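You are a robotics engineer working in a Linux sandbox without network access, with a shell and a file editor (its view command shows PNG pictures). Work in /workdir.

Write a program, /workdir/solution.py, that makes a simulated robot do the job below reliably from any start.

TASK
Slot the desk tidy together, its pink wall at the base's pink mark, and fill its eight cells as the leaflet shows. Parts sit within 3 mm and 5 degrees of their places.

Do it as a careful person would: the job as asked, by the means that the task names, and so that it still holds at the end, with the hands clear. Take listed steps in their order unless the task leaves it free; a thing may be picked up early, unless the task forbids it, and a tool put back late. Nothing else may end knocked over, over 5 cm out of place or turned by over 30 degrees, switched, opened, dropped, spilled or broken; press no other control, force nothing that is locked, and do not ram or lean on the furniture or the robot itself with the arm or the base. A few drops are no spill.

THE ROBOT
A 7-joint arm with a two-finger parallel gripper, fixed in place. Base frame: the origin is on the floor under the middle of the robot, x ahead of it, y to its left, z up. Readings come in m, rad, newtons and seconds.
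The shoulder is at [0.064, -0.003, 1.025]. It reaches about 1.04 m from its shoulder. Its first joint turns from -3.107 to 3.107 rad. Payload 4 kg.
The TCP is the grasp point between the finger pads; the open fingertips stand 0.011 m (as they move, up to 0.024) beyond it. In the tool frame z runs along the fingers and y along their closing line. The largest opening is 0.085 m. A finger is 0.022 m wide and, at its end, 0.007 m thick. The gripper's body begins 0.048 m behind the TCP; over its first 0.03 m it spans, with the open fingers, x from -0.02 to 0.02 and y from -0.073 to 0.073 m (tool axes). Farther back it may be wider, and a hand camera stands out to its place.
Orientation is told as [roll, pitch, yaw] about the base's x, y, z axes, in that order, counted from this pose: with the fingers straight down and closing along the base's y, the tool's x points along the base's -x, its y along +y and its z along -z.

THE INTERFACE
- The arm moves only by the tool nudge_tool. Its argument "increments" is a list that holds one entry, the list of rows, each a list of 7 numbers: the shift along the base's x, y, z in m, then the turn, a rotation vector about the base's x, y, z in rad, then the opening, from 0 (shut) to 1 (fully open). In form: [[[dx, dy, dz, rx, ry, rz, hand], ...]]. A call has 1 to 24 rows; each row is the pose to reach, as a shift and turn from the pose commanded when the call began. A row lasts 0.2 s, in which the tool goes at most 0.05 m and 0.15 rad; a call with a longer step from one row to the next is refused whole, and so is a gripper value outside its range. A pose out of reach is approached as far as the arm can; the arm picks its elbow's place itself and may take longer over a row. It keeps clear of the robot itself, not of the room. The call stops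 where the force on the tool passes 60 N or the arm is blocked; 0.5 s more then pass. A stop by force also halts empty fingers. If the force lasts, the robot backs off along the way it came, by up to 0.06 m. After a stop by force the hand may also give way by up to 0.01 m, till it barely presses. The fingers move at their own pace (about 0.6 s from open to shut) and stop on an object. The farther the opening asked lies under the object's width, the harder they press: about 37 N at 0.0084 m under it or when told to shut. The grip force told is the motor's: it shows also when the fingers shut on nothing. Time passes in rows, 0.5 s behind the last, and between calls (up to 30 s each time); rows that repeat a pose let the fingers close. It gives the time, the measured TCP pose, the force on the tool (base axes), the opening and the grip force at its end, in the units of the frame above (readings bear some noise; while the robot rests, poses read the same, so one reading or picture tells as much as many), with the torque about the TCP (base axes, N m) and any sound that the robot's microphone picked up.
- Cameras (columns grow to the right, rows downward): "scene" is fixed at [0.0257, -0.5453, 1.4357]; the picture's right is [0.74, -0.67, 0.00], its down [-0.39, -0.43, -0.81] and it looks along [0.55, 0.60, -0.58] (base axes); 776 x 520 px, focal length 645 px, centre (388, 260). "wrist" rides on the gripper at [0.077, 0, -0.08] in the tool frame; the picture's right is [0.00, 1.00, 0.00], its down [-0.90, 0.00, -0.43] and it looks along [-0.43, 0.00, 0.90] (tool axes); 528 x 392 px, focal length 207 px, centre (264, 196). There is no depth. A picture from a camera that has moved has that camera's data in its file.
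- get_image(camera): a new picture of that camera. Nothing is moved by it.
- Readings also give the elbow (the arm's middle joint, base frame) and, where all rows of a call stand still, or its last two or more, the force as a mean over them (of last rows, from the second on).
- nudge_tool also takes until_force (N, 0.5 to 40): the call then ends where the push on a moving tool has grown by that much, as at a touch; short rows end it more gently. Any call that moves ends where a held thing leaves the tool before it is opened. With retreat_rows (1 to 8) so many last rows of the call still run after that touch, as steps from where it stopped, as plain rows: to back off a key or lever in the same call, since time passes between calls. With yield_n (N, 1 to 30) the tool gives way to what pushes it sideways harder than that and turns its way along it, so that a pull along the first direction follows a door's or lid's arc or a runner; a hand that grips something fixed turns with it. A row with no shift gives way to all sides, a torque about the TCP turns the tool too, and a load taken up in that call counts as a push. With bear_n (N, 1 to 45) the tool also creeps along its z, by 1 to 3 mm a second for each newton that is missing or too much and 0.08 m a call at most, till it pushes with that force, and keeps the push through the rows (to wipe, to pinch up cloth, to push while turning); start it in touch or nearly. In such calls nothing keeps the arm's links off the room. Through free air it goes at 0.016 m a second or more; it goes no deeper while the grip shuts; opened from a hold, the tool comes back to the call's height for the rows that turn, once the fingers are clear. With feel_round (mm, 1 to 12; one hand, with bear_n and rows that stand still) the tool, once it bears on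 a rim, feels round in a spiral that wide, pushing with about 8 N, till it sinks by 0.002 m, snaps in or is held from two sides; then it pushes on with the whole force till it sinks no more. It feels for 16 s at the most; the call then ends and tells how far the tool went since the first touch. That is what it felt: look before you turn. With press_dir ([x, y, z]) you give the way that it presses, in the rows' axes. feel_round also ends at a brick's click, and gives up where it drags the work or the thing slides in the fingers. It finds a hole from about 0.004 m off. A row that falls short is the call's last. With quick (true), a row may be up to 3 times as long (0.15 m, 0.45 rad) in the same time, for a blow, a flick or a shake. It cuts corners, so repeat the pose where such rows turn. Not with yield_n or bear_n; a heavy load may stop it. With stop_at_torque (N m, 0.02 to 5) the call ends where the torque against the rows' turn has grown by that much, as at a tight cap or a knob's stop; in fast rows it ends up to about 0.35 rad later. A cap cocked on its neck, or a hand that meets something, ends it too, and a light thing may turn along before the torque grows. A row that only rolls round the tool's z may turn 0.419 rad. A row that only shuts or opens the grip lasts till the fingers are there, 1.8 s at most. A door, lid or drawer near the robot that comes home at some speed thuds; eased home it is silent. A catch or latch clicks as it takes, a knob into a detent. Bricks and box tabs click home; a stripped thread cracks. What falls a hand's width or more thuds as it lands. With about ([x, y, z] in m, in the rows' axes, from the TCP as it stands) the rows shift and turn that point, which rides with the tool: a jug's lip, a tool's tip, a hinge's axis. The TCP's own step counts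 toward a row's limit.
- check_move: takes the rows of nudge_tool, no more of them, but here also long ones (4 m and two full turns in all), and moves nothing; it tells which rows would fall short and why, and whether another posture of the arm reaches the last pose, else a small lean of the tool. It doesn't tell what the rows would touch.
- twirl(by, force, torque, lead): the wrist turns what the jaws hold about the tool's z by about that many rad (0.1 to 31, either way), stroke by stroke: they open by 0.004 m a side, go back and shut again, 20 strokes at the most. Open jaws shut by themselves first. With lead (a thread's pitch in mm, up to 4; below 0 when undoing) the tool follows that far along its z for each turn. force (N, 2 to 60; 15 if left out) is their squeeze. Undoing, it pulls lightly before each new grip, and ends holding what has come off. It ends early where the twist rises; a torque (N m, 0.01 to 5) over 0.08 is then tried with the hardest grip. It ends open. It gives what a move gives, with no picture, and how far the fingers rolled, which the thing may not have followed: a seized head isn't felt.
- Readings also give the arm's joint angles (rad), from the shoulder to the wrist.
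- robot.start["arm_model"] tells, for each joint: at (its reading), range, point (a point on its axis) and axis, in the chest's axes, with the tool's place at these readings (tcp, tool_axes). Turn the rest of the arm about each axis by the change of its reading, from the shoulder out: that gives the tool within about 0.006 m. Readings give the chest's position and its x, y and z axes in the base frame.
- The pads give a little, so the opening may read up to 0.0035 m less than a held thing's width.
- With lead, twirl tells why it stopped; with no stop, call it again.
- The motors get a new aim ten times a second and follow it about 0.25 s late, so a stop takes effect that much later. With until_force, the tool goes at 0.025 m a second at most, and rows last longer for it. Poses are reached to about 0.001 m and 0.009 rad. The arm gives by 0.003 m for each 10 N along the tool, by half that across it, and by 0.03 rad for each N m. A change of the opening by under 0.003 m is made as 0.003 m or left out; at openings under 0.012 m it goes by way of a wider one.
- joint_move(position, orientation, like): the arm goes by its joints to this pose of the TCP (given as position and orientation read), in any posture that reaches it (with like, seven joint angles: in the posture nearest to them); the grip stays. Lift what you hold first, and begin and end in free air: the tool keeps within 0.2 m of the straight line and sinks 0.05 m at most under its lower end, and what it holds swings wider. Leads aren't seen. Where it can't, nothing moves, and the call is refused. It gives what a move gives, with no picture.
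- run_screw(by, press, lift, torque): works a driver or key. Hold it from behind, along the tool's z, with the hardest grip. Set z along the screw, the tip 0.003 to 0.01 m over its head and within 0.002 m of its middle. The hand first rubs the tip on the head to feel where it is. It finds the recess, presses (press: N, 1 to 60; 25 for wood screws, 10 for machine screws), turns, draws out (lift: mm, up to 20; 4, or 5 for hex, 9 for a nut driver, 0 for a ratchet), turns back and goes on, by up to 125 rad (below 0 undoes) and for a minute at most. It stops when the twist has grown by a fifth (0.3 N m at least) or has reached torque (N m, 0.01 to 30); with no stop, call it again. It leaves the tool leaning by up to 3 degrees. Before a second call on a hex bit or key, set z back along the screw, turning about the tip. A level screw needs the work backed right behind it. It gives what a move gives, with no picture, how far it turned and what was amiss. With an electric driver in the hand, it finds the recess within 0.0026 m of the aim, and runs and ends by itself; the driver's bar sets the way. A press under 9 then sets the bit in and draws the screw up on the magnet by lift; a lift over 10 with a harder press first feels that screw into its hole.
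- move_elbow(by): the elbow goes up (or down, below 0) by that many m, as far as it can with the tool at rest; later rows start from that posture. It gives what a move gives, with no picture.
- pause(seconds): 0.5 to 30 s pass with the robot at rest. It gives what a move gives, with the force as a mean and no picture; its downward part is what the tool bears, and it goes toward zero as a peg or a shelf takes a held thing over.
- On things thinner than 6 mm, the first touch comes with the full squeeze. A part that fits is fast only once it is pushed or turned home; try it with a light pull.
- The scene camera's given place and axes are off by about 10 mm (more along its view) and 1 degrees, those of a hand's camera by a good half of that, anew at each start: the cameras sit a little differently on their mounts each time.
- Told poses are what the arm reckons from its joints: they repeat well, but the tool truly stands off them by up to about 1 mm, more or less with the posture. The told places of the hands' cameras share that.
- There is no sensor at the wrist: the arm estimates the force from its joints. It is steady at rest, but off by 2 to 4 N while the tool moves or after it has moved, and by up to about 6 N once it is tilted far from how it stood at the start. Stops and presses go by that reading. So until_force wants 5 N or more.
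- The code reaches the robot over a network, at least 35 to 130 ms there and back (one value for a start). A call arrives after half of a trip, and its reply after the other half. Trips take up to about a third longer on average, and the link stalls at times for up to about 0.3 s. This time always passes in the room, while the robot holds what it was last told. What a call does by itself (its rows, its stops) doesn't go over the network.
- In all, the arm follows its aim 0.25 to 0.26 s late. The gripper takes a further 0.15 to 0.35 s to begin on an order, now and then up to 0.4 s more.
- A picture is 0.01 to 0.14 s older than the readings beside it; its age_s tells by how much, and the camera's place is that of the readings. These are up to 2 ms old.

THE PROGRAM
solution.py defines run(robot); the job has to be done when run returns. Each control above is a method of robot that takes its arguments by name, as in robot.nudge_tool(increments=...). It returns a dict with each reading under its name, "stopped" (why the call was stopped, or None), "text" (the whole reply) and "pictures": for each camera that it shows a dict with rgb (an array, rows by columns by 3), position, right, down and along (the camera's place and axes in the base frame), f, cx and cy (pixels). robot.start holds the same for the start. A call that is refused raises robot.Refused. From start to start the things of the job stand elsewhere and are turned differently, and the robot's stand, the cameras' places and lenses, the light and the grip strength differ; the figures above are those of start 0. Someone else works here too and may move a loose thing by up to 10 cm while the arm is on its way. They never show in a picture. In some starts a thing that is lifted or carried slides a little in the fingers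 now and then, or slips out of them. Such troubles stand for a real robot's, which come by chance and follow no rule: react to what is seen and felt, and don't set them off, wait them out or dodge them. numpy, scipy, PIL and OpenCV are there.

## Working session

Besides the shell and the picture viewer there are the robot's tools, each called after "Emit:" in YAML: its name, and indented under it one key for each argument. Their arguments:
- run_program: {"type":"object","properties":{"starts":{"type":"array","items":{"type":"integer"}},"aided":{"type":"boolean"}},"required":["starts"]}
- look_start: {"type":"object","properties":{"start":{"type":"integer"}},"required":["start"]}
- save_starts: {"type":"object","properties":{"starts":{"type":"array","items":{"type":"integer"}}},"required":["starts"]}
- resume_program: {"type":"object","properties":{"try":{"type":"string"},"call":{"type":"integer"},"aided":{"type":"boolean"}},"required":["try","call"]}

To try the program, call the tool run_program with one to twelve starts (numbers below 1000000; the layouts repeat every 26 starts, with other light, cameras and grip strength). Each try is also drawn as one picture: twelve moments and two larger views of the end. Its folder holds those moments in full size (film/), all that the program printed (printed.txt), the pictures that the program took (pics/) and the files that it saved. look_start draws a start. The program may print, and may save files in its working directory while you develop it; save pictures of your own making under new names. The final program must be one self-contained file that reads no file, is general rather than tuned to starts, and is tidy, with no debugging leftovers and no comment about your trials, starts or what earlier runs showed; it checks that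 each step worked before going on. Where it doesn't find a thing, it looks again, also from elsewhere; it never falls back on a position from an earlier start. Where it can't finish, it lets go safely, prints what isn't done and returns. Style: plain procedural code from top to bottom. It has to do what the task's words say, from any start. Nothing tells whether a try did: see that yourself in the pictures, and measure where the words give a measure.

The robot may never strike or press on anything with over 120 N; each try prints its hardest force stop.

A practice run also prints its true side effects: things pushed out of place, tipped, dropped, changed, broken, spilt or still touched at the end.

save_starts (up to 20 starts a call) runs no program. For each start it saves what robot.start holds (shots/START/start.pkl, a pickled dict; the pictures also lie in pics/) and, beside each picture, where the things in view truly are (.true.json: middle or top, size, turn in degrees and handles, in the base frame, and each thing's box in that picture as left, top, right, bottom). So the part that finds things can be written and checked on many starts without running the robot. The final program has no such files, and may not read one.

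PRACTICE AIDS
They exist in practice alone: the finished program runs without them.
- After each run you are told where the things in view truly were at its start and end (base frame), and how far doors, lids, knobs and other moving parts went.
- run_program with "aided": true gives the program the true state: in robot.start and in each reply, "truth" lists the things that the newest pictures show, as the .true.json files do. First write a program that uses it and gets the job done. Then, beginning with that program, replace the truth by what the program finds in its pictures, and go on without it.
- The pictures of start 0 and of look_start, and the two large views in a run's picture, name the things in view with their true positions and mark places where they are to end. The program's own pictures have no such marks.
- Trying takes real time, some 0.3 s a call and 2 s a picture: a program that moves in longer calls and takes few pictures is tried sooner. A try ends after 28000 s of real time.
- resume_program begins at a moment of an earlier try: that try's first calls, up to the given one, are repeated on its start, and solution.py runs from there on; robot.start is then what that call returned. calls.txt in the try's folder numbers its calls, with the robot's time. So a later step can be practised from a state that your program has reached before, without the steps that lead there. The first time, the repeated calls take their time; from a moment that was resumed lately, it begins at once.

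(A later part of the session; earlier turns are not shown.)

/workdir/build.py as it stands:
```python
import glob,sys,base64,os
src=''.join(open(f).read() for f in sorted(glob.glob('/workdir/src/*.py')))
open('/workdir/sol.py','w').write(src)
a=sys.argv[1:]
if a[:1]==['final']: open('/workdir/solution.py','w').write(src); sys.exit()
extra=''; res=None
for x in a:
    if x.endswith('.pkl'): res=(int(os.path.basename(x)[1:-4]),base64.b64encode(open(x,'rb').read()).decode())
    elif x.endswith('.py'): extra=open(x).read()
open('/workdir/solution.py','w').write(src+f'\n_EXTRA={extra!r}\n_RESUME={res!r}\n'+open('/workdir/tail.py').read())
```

View /workdir/v/m.png

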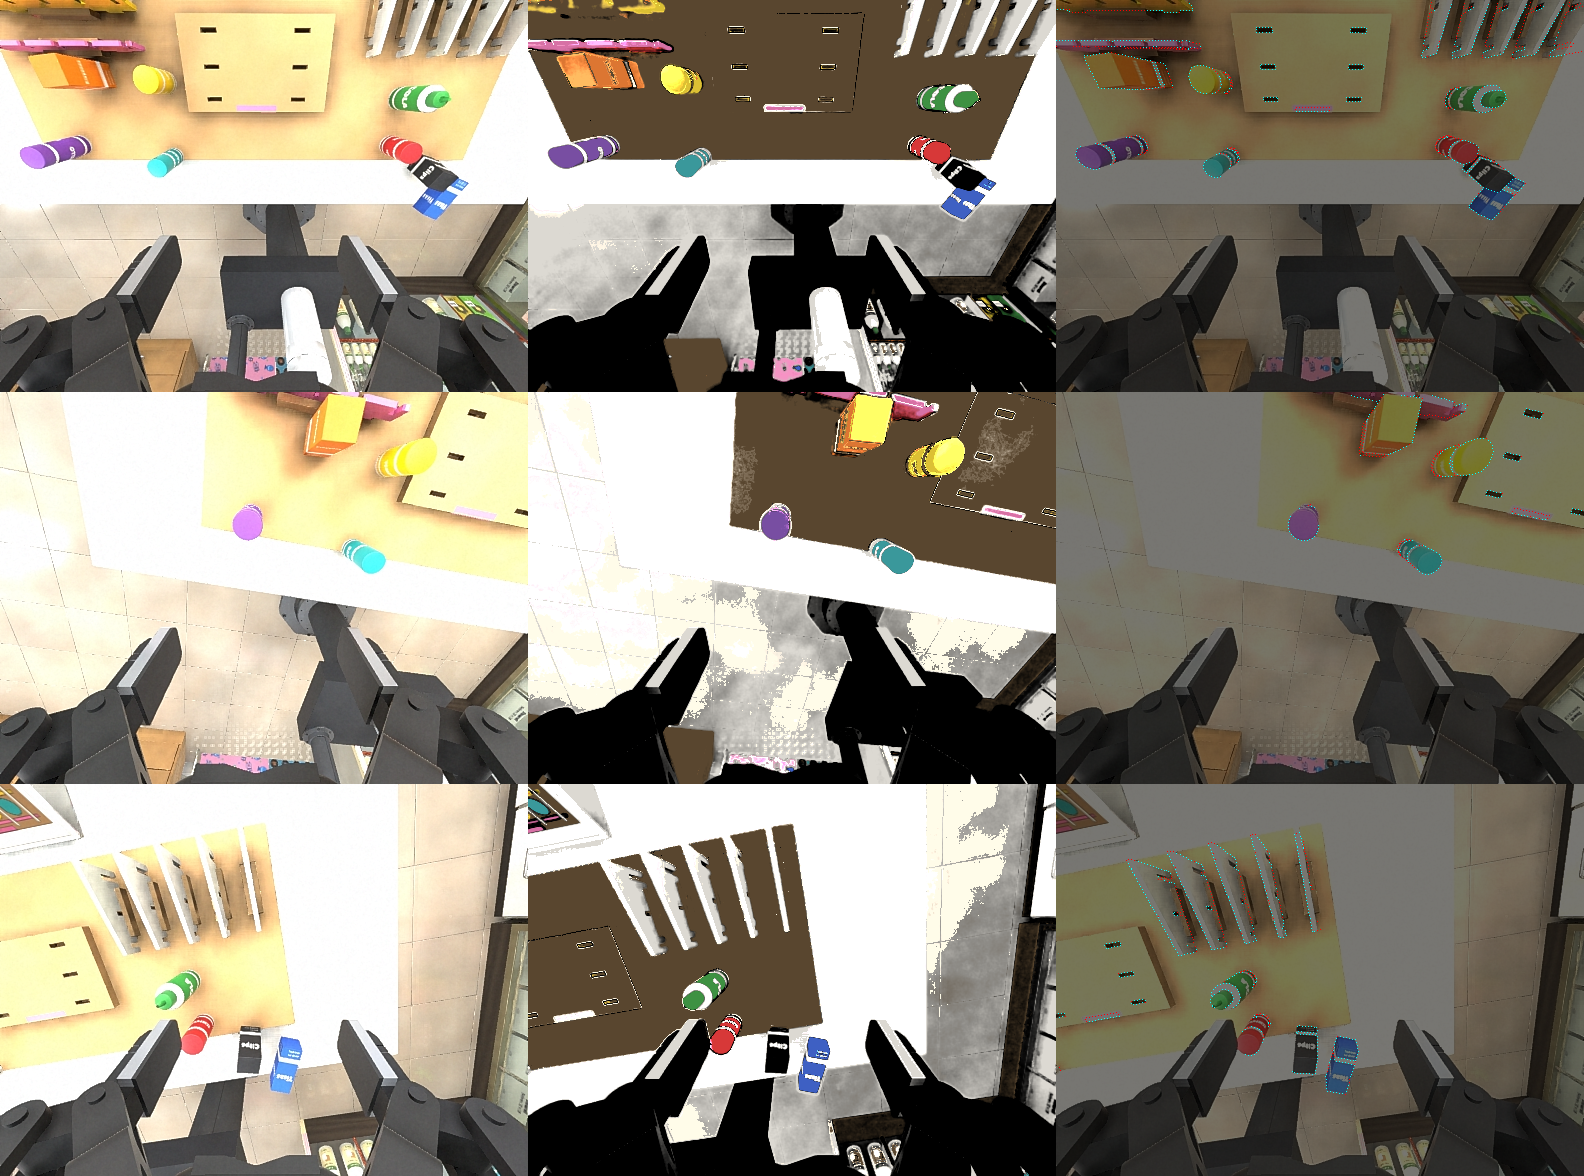

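```bash
cd /workdir && rm -rf src_v10 && cp -r src src_v10 && python build.py final && awk 'length>120' solution.py | wc -l && python -m py_compile solution.py && (python -m pyflakes solution.py 2>&1 | head); grep -n "open(\|pickle\|truth\|import " solution.py; wc -l solution.py
```

```text
0
python3.13: No module named pyflakes
7:import functools
8:import itertools
9:from types import SimpleNamespace
11:import cv2
12:import numpy as np
13:from scipy.ndimage import map_coordinates
14:from scipy.spatial import ConvexHull
15:from scipy.spatial.transform import Rotation
1931 solution.py
```

Emit:
run_program:
  starts: [621,794]

```text
start 621: the program ran to its end; ended at 840 s after 442 calls; force stops 0; side effects: none; picture: runs/052_start621/film.png
truly, at the start (base frame, m): long pink wall middle [0.66, 0.395, 0.77], turned -90.0 degrees; long yellow wall middle [0.71, 0.395, 0.776], turned -90.0 degrees; long teal wall middle [0.76, 0.395, 0.782], turned -90.0 degrees; white cross wall middle [0.71, -0.075, 0.779], turned -90.0 degrees; white cross wall middle [0.71, -0.125, 0.779], turned -90.0 degrees; white cross wall middle [0.71, -0.175, 0.779], turned -90.0 degrees; white cross wall middle [0.71, -0.225, 0.779], turned -90.0 degrees; white cross wall middle [0.71, -0.275, 0.779], turned -90.0 degrees; green glue bottle middle [0.589, -0.144, 0.803], turned 169.0 degrees; orange crayon box middle [0.621, 0.374, 0.796], turned -84.0 degrees; purple glitter tube middle [0.506, 0.451, 0.796], turned 140.0 degrees; blue chalk box middle [0.401, -0.279, 0.758], turned -112.0 degrees; red poster paint pot middle [0.507, -0.148, 0.782], turned -111.0 degrees; black clip box middle [0.461, -0.223, 0.78], turned 162.0 degrees; yellow poster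 paint pot middle [0.613, 0.266, 0.782], turned -111.0 degrees; teal glue stick middle [0.484, 0.274, 0.787], turned 33.0 degrees
truly, at the end (base frame, m): long pink wall middle [0.585, 0.109, 0.776], turned -90.0 degrees; long yellow wall middle [0.633, 0.109, 0.782], turned -90.0 degrees; long teal wall middle [0.681, 0.11, 0.788], turned -90.0 degrees; white cross wall middle [0.633, 0.109, 0.794], turned -90.0 degrees; white cross wall middle [0.633, 0.205, 0.794], turned -90.0 degrees; white cross wall middle [0.634, 0.013, 0.794], turned -90.0 degrees; white cross wall middle [0.633, 0.157, 0.794], turned -90.0 degrees; white cross wall middle [0.634, 0.061, 0.794], turned -89.0 degrees; green glue bottle middle [0.657, 0.181, 0.818], turned -169.0 degrees; orange crayon box middle [0.657, 0.133, 0.811], turned 0.0 degrees; purple glitter tube middle [0.657, 0.085, 0.811], turned 148.0 degrees; blue chalk box middle [0.658, 0.038, 0.808], turned -180.0 degrees; red poster paint pot middle [0.609, 0.181, 0.797], turned 36.0 degrees; black clip box middle [0.61, 0.133, 0.797], turned -180.0 degrees; yellow poster paint pot middle [0.609, 0.085, 0.797], turned -93.0 degrees; teal glue stick middle [0.61, 0.037, 0.802], turned -38.0 degrees
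Setback: there is no room to take the cross wall 5.
The desk tidy is put together and filled.

start 794: the program ran to its end; ended at 785 s after 428 calls; force stops 0; side effects: none; picture: runs/052_start794/film.png
truly, at the start (base frame, m): long pink wall middle [0.61, 0.345, 0.77], turned -90.0 degrees; long yellow wall middle [0.66, 0.345, 0.776], turned -90.0 degrees; long teal wall middle [0.71, 0.345, 0.782], turned -90.0 degrees; white cross wall middle [0.66, -0.125, 0.779], turned -90.0 degrees; white cross wall middle [0.66, -0.175, 0.779], turned -90.0 degrees; white cross wall middle [0.66, -0.225, 0.779], turned -90.0 degrees; white cross wall middle [0.66, -0.275, 0.779], turned -90.0 degrees; white cross wall middle [0.66, -0.325, 0.779], turned -90.0 degrees; green glue bottle middle [0.4, -0.288, 0.797], turned 180.0 degrees; orange crayon box middle [0.364, 0.261, 0.758], turned -32.0 degrees; purple glitter tube middle [0.441, 0.314, 0.796], turned -20.0 degrees; blue chalk box middle [0.441, -0.355, 0.793], turned 41.0 degrees; red poster paint pot middle [0.395, -0.211, 0.776], turned 19.0 degrees; black clip box middle [0.561, -0.156, 0.782], turned -79.0 degrees; yellow poster paint pot middle [0.489, 0.42, 0.782], turned -81.0 degrees; teal glue stick middle [0.525, 0.279, 0.787], turned 44.0 degrees
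truly, at the end (base frame, m): long pink wall middle [0.533, 0.061, 0.776], turned -90.0 degrees; long yellow wall middle [0.582, 0.061, 0.782], turned -89.0 degrees; long teal wall middle [0.63, 0.061, 0.788], turned -89.0 degrees; white cross wall middle [0.582, 0.061, 0.794], turned -90.0 degrees; white cross wall middle [0.581, 0.157, 0.794], turned -90.0 degrees; white cross wall middle [0.582, -0.035, 0.794], turned -90.0 degrees; white cross wall middle [0.581, 0.109, 0.794], turned -89.0 degrees; white cross wall middle [0.582, 0.013, 0.794], turned -90.0 degrees; green glue bottle middle [0.605, 0.133, 0.818], turned -128.0 degrees; orange crayon box middle [0.606, 0.086, 0.811], turned 91.0 degrees; purple glitter tube middle [0.606, 0.037, 0.811], turned -4.0 degrees; blue chalk box middle [0.606, -0.011, 0.808], turned 0.0 degrees; red poster paint pot middle [0.556, 0.134, 0.797], turned -178.0 degrees; black clip box middle [0.558, 0.085, 0.797], turned -89.0 degrees; yellow poster paint pot middle [0.558, 0.036, 0.797], turned -71.0 degrees; teal glue stick middle [0.559, -0.011, 0.802], turned 54.0 degrees
The desk tidy is put together and filled.
```

```bash
cd /workdir && wc -l solution.py && cp solution.py /tmp/sol_before.py && python build.py final && cmp solution.py /tmp/sol_before.py && echo same && grep -nE "open\(|pickle|np\.load|np\.save|imwrite|truth" solution.py | head
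```

```text
1931 solution.py
same
```

Emit:
run_program:
  starts: [900,901,902,903,904,905,906,907,908,909,910,911]

```text
start 900: the program ran to its end; ended at 729 s after 402 calls; force stops 0; side effects: none; picture: runs/053_start900/film.png
truly, at the start (base frame, m): long pink wall middle [0.61, 0.395, 0.77], turned -90.0 degrees; long yellow wall middle [0.66, 0.395, 0.776], turned -90.0 degrees; long teal wall middle [0.71, 0.395, 0.782], turned -90.0 degrees; white cross wall middle [0.66, -0.075, 0.779], turned -90.0 degrees; white cross wall middle [0.66, -0.125, 0.779], turned -90.0 degrees; white cross wall middle [0.66, -0.175, 0.779], turned -90.0 degrees; white cross wall middle [0.66, -0.225, 0.779], turned -90.0 degrees; white cross wall middle [0.66, -0.275, 0.779], turned -90.0 degrees; green glue bottle middle [0.436, 0.001, 0.803], turned -21.0 degrees; orange crayon box middle [0.379, 0.395, 0.79], turned 81.0 degrees; purple glitter tube middle [0.486, 0.423, 0.796], turned 92.0 degrees; blue chalk box middle [0.438, -0.277, 0.793], turned -108.0 degrees; red poster paint pot middle [0.456, -0.164, 0.782], turned 32.0 degrees; black clip box middle [0.4, -0.087, 0.779], turned -15.0 degrees; yellow poster paint pot middle [0.506, 0.316, 0.782], turned 27.0 degrees; teal glue stick middle [0.374, 0.291, 0.781], turned 5.0 degrees
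truly, at the end (base frame, m): long pink wall middle [0.536, 0.108, 0.776], turned -90.0 degrees; long yellow wall middle [0.584, 0.108, 0.782], turned -90.0 degrees; long teal wall middle [0.632, 0.108, 0.788], turned -90.0 degrees; white cross wall middle [0.583, 0.108, 0.794], turned -90.0 degrees; white cross wall middle [0.583, 0.204, 0.794], turned -90.0 degrees; white cross wall middle [0.584, 0.012, 0.794], turned -90.0 degrees; white cross wall middle [0.583, 0.156, 0.794], turned -90.0 degrees; white cross wall middle [0.584, 0.06, 0.794], turned -90.0 degrees; green glue bottle middle [0.607, 0.18, 0.818], turned -10.0 degrees; orange crayon box middle [0.607, 0.132, 0.811], turned 90.0 degrees; purple glitter tube middle [0.608, 0.084, 0.811], turned 102.0 degrees; blue chalk box middle [0.609, 0.037, 0.808], turned 0.0 degrees; red poster paint pot middle [0.56, 0.179, 0.797], turned 9.0 degrees; black clip box middle [0.561, 0.132, 0.797], turned 0.0 degrees; yellow poster paint pot middle [0.559, 0.085, 0.797], turned 41.0 degrees; teal glue stick middle [0.56, 0.036, 0.802], turned -77.0 degrees
Setback: the black box is not where it was.
The desk tidy is put together and filled.

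start 901: the program ran to its end; ended at 782 s after 436 calls; force stops 0; side effects: none; picture: runs/053_start901/film.png
truly, at the start (base frame, m): long pink wall middle [0.61, 0.445, 0.77], turned -90.0 degrees; long yellow wall middle [0.66, 0.445, 0.776], turned -90.0 degrees; long teal wall middle [0.71, 0.445, 0.782], turned -90.0 degrees; white cross wall middle [0.66, -0.025, 0.779], turned -90.0 degrees; white cross wall middle [0.66, -0.075, 0.779], turned -90.0 degrees; white cross wall middle [0.66, -0.125, 0.779], turned -90.0 degrees; white cross wall middle [0.66, -0.175, 0.779], turned -90.0 degrees; white cross wall middle [0.66, -0.225, 0.779], turned -90.0 degrees; green glue bottle middle [0.397, -0.156, 0.797], turned 34.0 degrees; orange crayon box middle [0.432, 0.448, 0.796], turned -35.0 degrees; purple glitter tube middle [0.478, 0.36, 0.796], turned 139.0 degrees; blue chalk box middle [0.647, -0.286, 0.79], turned -47.0 degrees; red poster paint pot middle [0.526, -0.019, 0.782], turned 44.0 degrees; black clip box middle [0.564, -0.185, 0.782], turned -169.0 degrees; yellow poster paint pot middle [0.444, 0.514, 0.782], turned 84.0 degrees; teal glue stick middle [0.532, 0.417, 0.787], turned 3.0 degrees
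truly, at the end (base frame, m): long pink wall middle [0.534, 0.16, 0.776], turned -90.0 degrees; long yellow wall middle [0.582, 0.16, 0.782], turned -90.0 degrees; long teal wall middle [0.63, 0.16, 0.788], turned -90.0 degrees; white cross wall middle [0.582, 0.16, 0.794], turned -90.0 degrees; white cross wall middle [0.582, 0.256, 0.794], turned -90.0 degrees; white cross wall middle [0.582, 0.064, 0.794], turned -90.0 degrees; white cross wall middle [0.582, 0.208, 0.794], turned -90.0 degrees; white cross wall middle [0.582, 0.112, 0.794], turned -90.0 degrees; green glue bottle middle [0.606, 0.231, 0.818], turned 71.0 degrees; orange crayon box middle [0.606, 0.184, 0.811], turned 0.0 degrees; purple glitter tube middle [0.606, 0.136, 0.811], turned 149.0 degrees; blue chalk box middle [0.607, 0.087, 0.808], turned 90.0 degrees; red poster paint pot middle [0.559, 0.232, 0.797], turned -156.0 degrees; black clip box middle [0.559, 0.183, 0.797], turned 180.0 degrees; yellow poster paint pot middle [0.559, 0.135, 0.797], turned 79.0 degrees; teal glue stick middle [0.559, 0.088, 0.802], turned 2.0 degrees
Setback: the teal wall slipped out of the fingers.
The desk tidy is put together and filled.

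start 902: the program ran to its end; ended at 789 s after 445 calls; force stops 0; side effects: none; picture: runs/053_start902/film.png
truly, at the start (base frame, m): long pink wall middle [0.56, 0.395, 0.77], turned -90.0 degrees; long yellow wall middle [0.61, 0.395, 0.776], turned -90.0 degrees; long teal wall middle [0.66, 0.395, 0.782], turned -90.0 degrees; white cross wall middle [0.61, -0.075, 0.779], turned -90.0 degrees; white cross wall middle [0.61, -0.125, 0.779], turned -90.0 degrees; white cross wall middle [0.61, -0.175, 0.779], turned -90.0 degrees; white cross wall middle [0.61, -0.225, 0.779], turned -90.0 degrees; white cross wall middle [0.61, -0.275, 0.779], turned -90.0 degrees; green glue bottle middle [0.445, -0.096, 0.803], turned -111.0 degrees; orange crayon box middle [0.501, 0.416, 0.796], turned 9.0 degrees; purple glitter tube middle [0.315, 0.474, 0.758], turned 91.0 degrees; blue chalk box middle [0.535, -0.369, 0.787], turned -120.0 degrees; red poster paint pot middle [0.347, -0.239, 0.776], turned -6.0 degrees; black clip box middle [0.383, -0.007, 0.782], turned 177.0 degrees; yellow poster paint pot middle [0.382, 0.341, 0.782], turned -50.0 degrees; teal glue stick middle [0.509, 0.298, 0.787], turned 89.0 degrees
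truly, at the end (base frame, m): long pink wall middle [0.483, 0.11, 0.776], turned -90.0 degrees; long yellow wall middle [0.531, 0.11, 0.782], turned -90.0 degrees; long teal wall middle [0.579, 0.111, 0.788], turned -90.0 degrees; white cross wall middle [0.531, 0.11, 0.794], turned -90.0 degrees; white cross wall middle [0.531, 0.206, 0.794], turned -90.0 degrees; white cross wall middle [0.531, 0.014, 0.794], turned -90.0 degrees; white cross wall middle [0.531, 0.159, 0.794], turned -90.0 degrees; white cross wall middle [0.531, 0.062, 0.794], turned -90.0 degrees; green glue bottle middle [0.555, 0.182, 0.818], turned -87.0 degrees; orange crayon box middle [0.557, 0.133, 0.811], turned 91.0 degrees; purple glitter tube middle [0.555, 0.087, 0.811], turned -95.0 degrees; blue chalk box middle [0.555, 0.039, 0.808], turned 0.0 degrees; red poster paint pot middle [0.508, 0.184, 0.797], turned 87.0 degrees; black clip box middle [0.507, 0.135, 0.797], turned -180.0 degrees; yellow poster paint pot middle [0.507, 0.086, 0.797], turned -90.0 degrees; teal glue stick middle [0.508, 0.039, 0.802], turned 94.0 degrees
Setback: the black box is not where it was.
Setback: the black box is not where it was.
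Setback: the black box is not where it was.
The desk tidy is put together and filled.

start 903: the program ran to its end; ended at 708 s after 391 calls; force stops 0; side effects: none; picture: runs/053_start903/film.png
truly, at the start (base frame, m): long pink wall middle [0.66, 0.345, 0.77], turned -90.0 degrees; long yellow wall middle [0.71, 0.345, 0.776], turned -90.0 degrees; long teal wall middle [0.76, 0.345, 0.782], turned -90.0 degrees; white cross wall middle [0.71, -0.125, 0.779], turned -90.0 degrees; white cross wall middle [0.71, -0.175, 0.779], turned -90.0 degrees; white cross wall middle [0.71, -0.225, 0.779], turned -90.0 degrees; white cross wall middle [0.71, -0.275, 0.779], turned -90.0 degrees; white cross wall middle [0.71, -0.325, 0.779], turned -90.0 degrees; green glue bottle middle [0.524, -0.249, 0.803], turned -4.0 degrees; orange crayon box middle [0.438, 0.326, 0.79], turned -37.0 degrees; purple glitter tube middle [0.609, 0.317, 0.796], turned -40.0 degrees; blue chalk box middle [0.615, -0.422, 0.787], turned 13.0 degrees; red poster paint pot middle [0.457, -0.132, 0.776], turned -59.0 degrees; black clip box middle [0.588, -0.271, 0.782], turned 151.0 degrees; yellow poster paint pot middle [0.411, 0.428, 0.758], turned -90.0 degrees; teal glue stick middle [0.555, 0.224, 0.787], turned 77.0 degrees
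truly, at the end (base frame, m): long pink wall middle [0.585, 0.06, 0.776], turned -90.0 degrees; long yellow wall middle [0.633, 0.06, 0.782], turned -90.0 degrees; long teal wall middle [0.681, 0.06, 0.788], turned 90.0 degrees; white cross wall middle [0.633, 0.06, 0.794], turned -90.0 degrees; white cross wall middle [0.633, 0.156, 0.794], turned -90.0 degrees; white cross wall middle [0.633, -0.036, 0.794], turned -90.0 degrees; white cross wall middle [0.633, 0.108, 0.794], turned -90.0 degrees; white cross wall middle [0.633, 0.012, 0.794], turned -90.0 degrees; green glue bottle middle [0.657, 0.132, 0.818], turned 30.0 degrees; orange crayon box middle [0.657, 0.085, 0.811], turned 0.0 degrees; purple glitter tube middle [0.656, 0.037, 0.811], turned -18.0 degrees; blue chalk box middle [0.657, -0.012, 0.808], turned 0.0 degrees; red poster paint pot middle [0.609, 0.132, 0.797], turned 86.0 degrees; black clip box middle [0.608, 0.085, 0.797], turned 180.0 degrees; yellow poster paint pot middle [0.609, 0.036, 0.797], turned -178.0 degrees; teal glue stick middle [0.61, -0.012, 0.802], turned 89.0 degrees
The desk tidy is put together and filled.

start 904: the program ran to its end; ended at 828 s after 459 calls; force stops 0; side effects: none; picture: runs/053_start904/film.png
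truly, at the start (base frame, m): long pink wall middle [0.56, 0.295, 0.77], turned -90.0 degrees; long yellow wall middle [0.61, 0.295, 0.776], turned -90.0 degrees; long teal wall middle [0.66, 0.295, 0.782], turned -90.0 degrees; white cross wall middle [0.61, -0.175, 0.779], turned -90.0 degrees; white cross wall middle [0.61, -0.225, 0.779], turned -90.0 degrees; white cross wall middle [0.61, -0.275, 0.779], turned -90.0 degrees; white cross wall middle [0.61, -0.325, 0.779], turned -90.0 degrees; white cross wall middle [0.61, -0.375, 0.779], turned -90.0 degrees; green glue bottle middle [0.386, -0.155, 0.803], turned 14.0 degrees; orange crayon box middle [0.523, 0.178, 0.796], turned -176.0 degrees; purple glitter tube middle [0.341, 0.223, 0.79], turned -62.0 degrees; blue chalk box middle [0.405, -0.464, 0.787], turned -167.0 degrees; red poster paint pot middle [0.341, -0.09, 0.776], turned 45.0 degrees; black clip box middle [0.421, -0.273, 0.782], turned -169.0 degrees; yellow poster paint pot middle [0.517, 0.324, 0.782], turned -159.0 degrees; teal glue stick middle [0.381, 0.359, 0.787], turned 71.0 degrees
truly, at the end (base frame, m): long pink wall middle [0.484, 0.01, 0.776], turned -90.0 degrees; long yellow wall middle [0.532, 0.01, 0.782], turned -90.0 degrees; long teal wall middle [0.58, 0.01, 0.788], turned -90.0 degrees; white cross wall middle [0.532, 0.01, 0.794], turned -90.0 degrees; white cross wall middle [0.532, 0.106, 0.794], turned -90.0 degrees; white cross wall middle [0.532, -0.086, 0.794], turned -90.0 degrees; white cross wall middle [0.532, 0.058, 0.794], turned -90.0 degrees; white cross wall middle [0.532, -0.038, 0.794], turned -90.0 degrees; green glue bottle middle [0.555, 0.082, 0.818], turned 53.0 degrees; orange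 crayon box middle [0.556, 0.034, 0.811], turned -90.0 degrees; purple glitter tube middle [0.555, -0.014, 0.811], turned -153.0 degrees; blue chalk box middle [0.557, -0.063, 0.808], turned 180.0 degrees; red poster paint pot middle [0.508, 0.082, 0.797], turned -169.0 degrees; black clip box middle [0.508, 0.034, 0.797], turned -90.0 degrees; yellow poster paint pot middle [0.508, -0.014, 0.797], turned -146.0 degrees; teal glue stick middle [0.508, -0.062, 0.802], turned -18.0 degrees
Setback: the cross wall 5 slipped out of the fingers.
Setback: the fingers did not get hold of the cross wall 5.
The desk tidy is put together and filled.

start 905: the program ran to its end; ended at 1050 s after 565 calls; force stops 0; side effects: none; picture: runs/053_start905/film.png
truly, at the start (base frame, m): long pink wall middle [0.66, 0.345, 0.77], turned -90.0 degrees; long yellow wall middle [0.71, 0.345, 0.776], turned -90.0 degrees; long teal wall middle [0.76, 0.345, 0.782], turned -90.0 degrees; white cross wall middle [0.71, -0.125, 0.779], turned -90.0 degrees; white cross wall middle [0.71, -0.175, 0.779], turned -90.0 degrees; white cross wall middle [0.71, -0.225, 0.779], turned -90.0 degrees; white cross wall middle [0.71, -0.275, 0.779], turned -90.0 degrees; white cross wall middle [0.71, -0.325, 0.779], turned -90.0 degrees; green glue bottle middle [0.392, -0.119, 0.758], turned 93.0 degrees; orange crayon box middle [0.488, 0.297, 0.796], turned 46.0 degrees; purple glitter tube middle [0.601, 0.422, 0.796], turned -40.0 degrees; blue chalk box middle [0.57, -0.302, 0.793], turned -73.0 degrees; red poster paint pot middle [0.444, -0.25, 0.776], turned 45.0 degrees; black clip box middle [0.594, -0.147, 0.782], turned -92.0 degrees; yellow poster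 paint pot middle [0.621, 0.274, 0.782], turned 80.0 degrees; teal glue stick middle [0.575, 0.216, 0.787], turned -10.0 degrees
truly, at the end (base frame, m): long pink wall middle [0.583, 0.062, 0.776], turned -90.0 degrees; long yellow wall middle [0.632, 0.062, 0.782], turned -90.0 degrees; long teal wall middle [0.68, 0.061, 0.788], turned 90.0 degrees; white cross wall middle [0.632, 0.062, 0.794], turned -90.0 degrees; white cross wall middle [0.632, 0.157, 0.794], turned -90.0 degrees; white cross wall middle [0.632, -0.034, 0.794], turned -90.0 degrees; white cross wall middle [0.632, 0.013, 0.794], turned -90.0 degrees; white cross wall middle [0.632, 0.11, 0.794], turned -90.0 degrees; green glue bottle middle [0.655, 0.134, 0.818], turned -108.0 degrees; orange crayon box middle [0.655, 0.086, 0.811], turned 90.0 degrees; purple glitter tube middle [0.656, 0.038, 0.811], turned -21.0 degrees; blue chalk box middle [0.655, -0.011, 0.808], turned -90.0 degrees; red poster paint pot middle [0.608, 0.133, 0.797], turned -154.0 degrees; black clip box middle [0.609, 0.085, 0.797], turned -90.0 degrees; yellow poster paint pot middle [0.608, 0.037, 0.797], turned 109.0 degrees; teal glue stick middle [0.608, -0.011, 0.802], turned 8.0 degrees
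Setback: the cross wall 4 slipped out of the fingers.
Setback: there is no room to take the cross wall 5.
Setback: the fingers did not get hold of the cross wall 5.
Setback: the green bottle slipped out of the fingers.
Setback: the green bottle slipped out of the fingers.
The desk tidy is put together and filled.

start 906: the program ran to its end; ended at 658 s after 375 calls; force stops 0; side effects: none; picture: runs/053_start906/film.png
truly, at the start (base frame, m): long pink wall middle [0.56, 0.345, 0.77], turned -90.0 degrees; long yellow wall middle [0.61, 0.345, 0.776], turned -90.0 degrees; long teal wall middle [0.66, 0.345, 0.782], turned -90.0 degrees; white cross wall middle [0.61, -0.125, 0.779], turned -90.0 degrees; white cross wall middle [0.61, -0.175, 0.779], turned -90.0 degrees; white cross wall middle [0.61, -0.225, 0.779], turned -90.0 degrees; white cross wall middle [0.61, -0.275, 0.779], turned -90.0 degrees; white cross wall middle [0.61, -0.325, 0.779], turned -90.0 degrees; green glue bottle middle [0.377, -0.06, 0.803], turned 52.0 degrees; orange crayon box middle [0.384, 0.265, 0.796], turned -156.0 degrees; purple glitter tube middle [0.507, 0.291, 0.796], turned -149.0 degrees; blue chalk box middle [0.566, -0.419, 0.787], turned 114.0 degrees; red poster paint pot middle [0.423, -0.145, 0.782], turned 87.0 degrees; black clip box middle [0.507, -0.284, 0.782], turned -117.0 degrees; yellow poster paint pot middle [0.429, 0.425, 0.782], turned 83.0 degrees; teal glue stick middle [0.349, 0.333, 0.781], turned -37.0 degrees
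truly, at the end (base frame, m): long pink wall middle [0.484, 0.061, 0.776], turned -90.0 degrees; long yellow wall middle [0.532, 0.061, 0.782], turned -90.0 degrees; long teal wall middle [0.58, 0.06, 0.788], turned -90.0 degrees; white cross wall middle [0.532, 0.06, 0.794], turned -90.0 degrees; white cross wall middle [0.532, 0.156, 0.794], turned -90.0 degrees; white cross wall middle [0.532, -0.035, 0.794], turned -90.0 degrees; white cross wall middle [0.532, 0.108, 0.794], turned -90.0 degrees; white cross wall middle [0.531, 0.013, 0.794], turned -90.0 degrees; green glue bottle middle [0.556, 0.132, 0.818], turned 72.0 degrees; orange crayon box middle [0.556, 0.085, 0.811], turned -90.0 degrees; purple glitter tube middle [0.555, 0.036, 0.811], turned -132.0 degrees; blue chalk box middle [0.556, -0.012, 0.808], turned 90.0 degrees; red poster paint pot middle [0.508, 0.132, 0.797], turned -128.0 degrees; black clip box middle [0.508, 0.085, 0.797], turned -90.0 degrees; yellow poster paint pot middle [0.508, 0.036, 0.797], turned 84.0 degrees; teal glue stick middle [0.508, -0.01, 0.802], turned -47.0 degrees
The desk tidy is put together and filled.

start 907: the program ran to its end; ended at 753 s after 416 calls; force stops 0; side effects: none; picture: runs/053_start907/film.png
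truly, at the start (base frame, m): long pink wall middle [0.66, 0.395, 0.77], turned -90.0 degrees; long yellow wall middle [0.71, 0.395, 0.776], turned -90.0 degrees; long teal wall middle [0.76, 0.395, 0.782], turned -90.0 degrees; white cross wall middle [0.71, -0.075, 0.779], turned -90.0 degrees; white cross wall middle [0.71, -0.125, 0.779], turned -90.0 degrees; white cross wall middle [0.71, -0.175, 0.779], turned -90.0 degrees; white cross wall middle [0.71, -0.225, 0.779], turned -90.0 degrees; white cross wall middle [0.71, -0.275, 0.779], turned -90.0 degrees; green glue bottle middle [0.589, -0.144, 0.803], turned 169.0 degrees; orange crayon box middle [0.621, 0.374, 0.796], turned -84.0 degrees; purple glitter tube middle [0.506, 0.451, 0.796], turned 140.0 degrees; blue chalk box middle [0.401, -0.279, 0.758], turned -112.0 degrees; red poster paint pot middle [0.507, -0.148, 0.782], turned -111.0 degrees; black clip box middle [0.461, -0.223, 0.78], turned 162.0 degrees; yellow poster paint pot middle [0.613, 0.266, 0.782], turned -111.0 degrees; teal glue stick middle [0.484, 0.274, 0.787], turned 33.0 degrees
truly, at the end (base frame, m): long pink wall middle [0.585, 0.109, 0.776], turned -90.0 degrees; long yellow wall middle [0.633, 0.109, 0.782], turned -90.0 degrees; long teal wall middle [0.681, 0.11, 0.788], turned -90.0 degrees; white cross wall middle [0.633, 0.109, 0.794], turned -90.0 degrees; white cross wall middle [0.633, 0.205, 0.794], turned -90.0 degrees; white cross wall middle [0.634, 0.013, 0.794], turned -90.0 degrees; white cross wall middle [0.633, 0.157, 0.794], turned -90.0 degrees; white cross wall middle [0.634, 0.061, 0.794], turned -90.0 degrees; green glue bottle middle [0.657, 0.182, 0.818], turned -169.0 degrees;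 orange crayon box middle [0.658, 0.134, 0.811], turned 1.0 degrees; purple glitter tube middle [0.658, 0.086, 0.811], turned 152.0 degrees; blue chalk box middle [0.659, 0.038, 0.808], turned 90.0 degrees; red poster paint pot middle [0.609, 0.181, 0.797], turned -101.0 degrees; black clip box middle [0.61, 0.134, 0.797], turned -180.0 degrees; yellow poster paint pot middle [0.61, 0.085, 0.797], turned -90.0 degrees; teal glue stick middle [0.61, 0.038, 0.802], turned 40.0 degrees
The desk tidy is put together and filled.

start 908: the program ran to its end; ended at 675 s after 384 calls; force stops 0; side effects: none; picture: runs/053_start908/film.png
truly, at the start (base frame, m): long pink wall middle [0.66, 0.445, 0.77], turned -90.0 degrees; long yellow wall middle [0.71, 0.445, 0.776], turned -90.0 degrees; long teal wall middle [0.76, 0.445, 0.782], turned -90.0 degrees; white cross wall middle [0.71, -0.025, 0.779], turned -90.0 degrees; white cross wall middle [0.71, -0.075, 0.779], turned -90.0 degrees; white cross wall middle [0.71, -0.125, 0.779], turned -90.0 degrees; white cross wall middle [0.71, -0.175, 0.779], turned -90.0 degrees; white cross wall middle [0.71, -0.225, 0.779], turned -90.0 degrees; green glue bottle middle [0.488, -0.186, 0.803], turned -163.0 degrees; orange crayon box middle [0.436, 0.437, 0.79], turned -96.0 degrees; purple glitter tube middle [0.608, 0.477, 0.796], turned 154.0 degrees; blue chalk box middle [0.607, -0.202, 0.793], turned 176.0 degrees; red poster paint pot middle [0.521, -0.068, 0.782], turned 88.0 degrees; black clip box middle [0.601, -0.127, 0.782], turned -62.0 degrees; yellow poster paint pot middle [0.605, 0.415, 0.782], turned -23.0 degrees; teal glue stick middle [0.499, 0.338, 0.787], turned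 -169.0 degrees
truly, at the end (base frame, m): long pink wall middle [0.583, 0.161, 0.776], turned -90.0 degrees; long yellow wall middle [0.631, 0.161, 0.782], turned -90.0 degrees; long teal wall middle [0.679, 0.161, 0.788], turned -90.0 degrees; white cross wall middle [0.631, 0.161, 0.794], turned -90.0 degrees; white cross wall middle [0.632, 0.257, 0.794], turned -90.0 degrees; white cross wall middle [0.631, 0.065, 0.794], turned -90.0 degrees; white cross wall middle [0.631, 0.209, 0.794], turned -90.0 degrees; white cross wall middle [0.631, 0.113, 0.794], turned -90.0 degrees; green glue bottle middle [0.656, 0.232, 0.818], turned -130.0 degrees; orange crayon box middle [0.655, 0.185, 0.811], turned -90.0 degrees; purple glitter tube middle [0.656, 0.137, 0.811], turned 172.0 degrees; blue chalk box middle [0.656, 0.09, 0.808], turned -90.0 degrees; red poster paint pot middle [0.608, 0.233, 0.797], turned 46.0 degrees; black clip box middle [0.608, 0.185, 0.797], turned -90.0 degrees; yellow poster paint pot middle [0.607, 0.137, 0.797], turned -15.0 degrees; teal glue stick middle [0.608, 0.09, 0.802], turned -171.0 degrees
The desk tidy is put together and filled.

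start 909: the program ran to its end; ended at 725 s after 405 calls; force stops 0; side effects: none; picture: runs/053_start909/film.png
truly, at the start (base frame, m): long pink wall middle [0.56, 0.345, 0.77], turned -90.0 degrees; long yellow wall middle [0.61, 0.345, 0.776], turned -90.0 degrees; long teal wall middle [0.66, 0.345, 0.782], turned -90.0 degrees; white cross wall middle [0.61, -0.125, 0.779], turned -90.0 degrees; white cross wall middle [0.61, -0.175, 0.779], turned -90.0 degrees; white cross wall middle [0.61, -0.225, 0.779], turned -90.0 degrees; white cross wall middle [0.61, -0.275, 0.779], turned -90.0 degrees; white cross wall middle [0.61, -0.325, 0.779], turned -90.0 degrees; green glue bottle middle [0.503, -0.257, 0.803], turned -176.0 degrees; orange crayon box middle [0.506, 0.397, 0.796], turned 140.0 degrees; purple glitter tube middle [0.383, 0.403, 0.796], turned 14.0 degrees; blue chalk box middle [0.427, -0.424, 0.787], turned 98.0 degrees; red poster paint pot middle [0.344, -0.214, 0.776], turned 10.0 degrees; black clip box middle [0.448, -0.151, 0.782], turned -123.0 degrees; yellow poster paint pot middle [0.385, 0.341, 0.782], turned 171.0 degrees; teal glue stick middle [0.306, 0.243, 0.756], turned 89.0 degrees
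truly, at the end (base frame, m): long pink wall middle [0.486, 0.059, 0.776], turned -90.0 degrees; long yellow wall middle [0.534, 0.059, 0.782], turned -90.0 degrees; long teal wall middle [0.582, 0.059, 0.788], turned -90.0 degrees; white cross wall middle [0.534, 0.059, 0.794], turned -90.0 degrees; white cross wall middle [0.533, 0.155, 0.794], turned -90.0 degrees; white cross wall middle [0.534, -0.037, 0.794], turned -90.0 degrees; white cross wall middle [0.533, 0.107, 0.794], turned -90.0 degrees; white cross wall middle [0.534, 0.011, 0.795], turned -90.0 degrees; green glue bottle middle [0.556, 0.131, 0.818], turned -135.0 degrees; orange crayon box middle [0.558, 0.084, 0.811], turned -179.0 degrees; purple glitter tube middle [0.558, 0.035, 0.811], turned 19.0 degrees; blue chalk box middle [0.558, -0.012, 0.808], turned 90.0 degrees; red poster paint pot middle [0.509, 0.132, 0.797], turned 179.0 degrees; black clip box middle [0.509, 0.082, 0.797], turned -90.0 degrees; yellow poster paint pot middle [0.51, 0.036, 0.797], turned -145.0 degrees; teal glue stick middle [0.51, -0.012, 0.802], turned -151.0 degrees
The desk tidy is put together and filled.

start 910: the program ran to its end; ended at 1085 s after 573 calls; force stops 0; side effects: none; picture: runs/053_start910/film.png
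truly, at the start (base frame, m): long pink wall middle [0.66, 0.445, 0.77], turned -90.0 degrees; long yellow wall middle [0.71, 0.445, 0.776], turned -90.0 degrees; long teal wall middle [0.76, 0.445, 0.782], turned -90.0 degrees; white cross wall middle [0.71, -0.025, 0.779], turned -90.0 degrees; white cross wall middle [0.71, -0.075, 0.779], turned -90.0 degrees; white cross wall middle [0.71, -0.125, 0.779], turned -90.0 degrees; white cross wall middle [0.71, -0.175, 0.779], turned -90.0 degrees; white cross wall middle [0.71, -0.225, 0.779], turned -90.0 degrees; green glue bottle middle [0.502, -0.096, 0.803], turned -174.0 degrees; orange crayon box middle [0.612, 0.441, 0.796], turned -40.0 degrees; purple glitter tube middle [0.48, 0.489, 0.796], turned 120.0 degrees; blue chalk box middle [0.572, -0.343, 0.758], turned 86.0 degrees; red poster paint pot middle [0.508, -0.186, 0.782], turned 123.0 degrees; black clip box middle [0.614, -0.134, 0.782], turned -11.0 degrees; yellow poster paint pot middle [0.413, 0.331, 0.758], turned -85.0 degrees; teal glue stick middle [0.616, 0.368, 0.787], turned 123.0 degrees
truly, at the end (base frame, m): long pink wall middle [0.585, 0.16, 0.776], turned -89.0 degrees; long yellow wall middle [0.633, 0.161, 0.782], turned -89.0 degrees; long teal wall middle [0.681, 0.161, 0.788], turned -89.0 degrees; white cross wall middle [0.634, 0.161, 0.794], turned -89.0 degrees; white cross wall middle [0.632, 0.257, 0.794], turned -89.0 degrees; white cross wall middle [0.635, 0.065, 0.794], turned -89.0 degrees; white cross wall middle [0.633, 0.209, 0.794], turned -89.0 degrees; white cross wall middle [0.634, 0.112, 0.795], turned -89.0 degrees; green glue bottle middle [0.657, 0.232, 0.818], turned -153.0 degrees; orange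 crayon box middle [0.658, 0.186, 0.811], turned 1.0 degrees; purple glitter tube middle [0.658, 0.136, 0.811], turned 121.0 degrees; blue chalk box middle [0.658, 0.09, 0.808], turned -179.0 degrees; red poster paint pot middle [0.609, 0.232, 0.797], turned -87.0 degrees; black clip box middle [0.609, 0.184, 0.797], turned 1.0 degrees; yellow poster paint pot middle [0.609, 0.137, 0.797], turned 158.0 degrees; teal glue stick middle [0.611, 0.088, 0.802], turned 127.0 degrees
Setback: the orange box slipped out of the fingers.
Setback: the blue box slipped out of the fingers.
Setback: the yellow pot slipped out of the fingers.
Setback: the yellow pot slipped out of the fingers.
The desk tidy is put together and filled.

start 911: the program ran to its end; ended at 870 s after 476 calls; force stops 0; side effects: none; picture: runs/053_start911/film.png
truly, at the start (base frame, m): long pink wall middle [0.66, 0.345, 0.77], turned -90.0 degrees; long yellow wall middle [0.71, 0.345, 0.776], turned -90.0 degrees; long teal wall middle [0.76, 0.345, 0.782], turned -90.0 degrees; white cross wall middle [0.71, -0.125, 0.779], turned -90.0 degrees; white cross wall middle [0.71, -0.175, 0.779], turned -90.0 degrees; white cross wall middle [0.71, -0.225, 0.779], turned -90.0 degrees; white cross wall middle [0.71, -0.275, 0.779], turned -90.0 degrees; white cross wall middle [0.71, -0.325, 0.779], turned -90.0 degrees; green glue bottle middle [0.609, -0.103, 0.803], turned -179.0 degrees; orange crayon box middle [0.568, 0.348, 0.796], turned -26.0 degrees; purple glitter tube middle [0.607, 0.286, 0.796], turned 73.0 degrees; blue chalk box middle [0.645, -0.404, 0.787], turned -74.0 degrees; red poster paint pot middle [0.507, -0.199, 0.782], turned 177.0 degrees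; black clip box middle [0.443, -0.087, 0.776], turned 33.0 degrees; yellow poster paint pot middle [0.408, 0.333, 0.758], turned -83.0 degrees; teal glue stick middle [0.596, 0.405, 0.787], turned 102.0 degrees
truly, at the end (base frame, m): long pink wall middle [0.587, 0.059, 0.776], turned -90.0 degrees; long yellow wall middle [0.635, 0.059, 0.782], turned 90.0 degrees; long teal wall middle [0.683, 0.059, 0.788], turned 90.0 degrees; white cross wall middle [0.635, 0.059, 0.794], turned -90.0 degrees; white cross wall middle [0.634, 0.155, 0.794], turned -90.0 degrees; white cross wall middle [0.635, -0.037, 0.794], turned -90.0 degrees; white cross wall middle [0.635, 0.107, 0.794], turned -90.0 degrees; white cross wall middle [0.635, 0.011, 0.794], turned -90.0 degrees; green glue bottle middle [0.659, 0.131, 0.818], turned -159.0 degrees; orange crayon box middle [0.659, 0.083, 0.811], turned 0.0 degrees; purple glitter tube middle [0.658, 0.035, 0.811], turned 106.0 degrees; blue chalk box middle [0.659, -0.013, 0.808], turned -90.0 degrees; red poster paint pot middle [0.611, 0.131, 0.797], turned -174.0 degrees; black clip box middle [0.61, 0.083, 0.797], turned 90.0 degrees; yellow poster paint pot middle [0.611, 0.035, 0.797], turned 47.0 degrees; teal glue stick middle [0.611, -0.013, 0.802], turned 109.0 degrees
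Setback: the yellow wall slipped out of the fingers.
The desk tidy is put together and filled.
```

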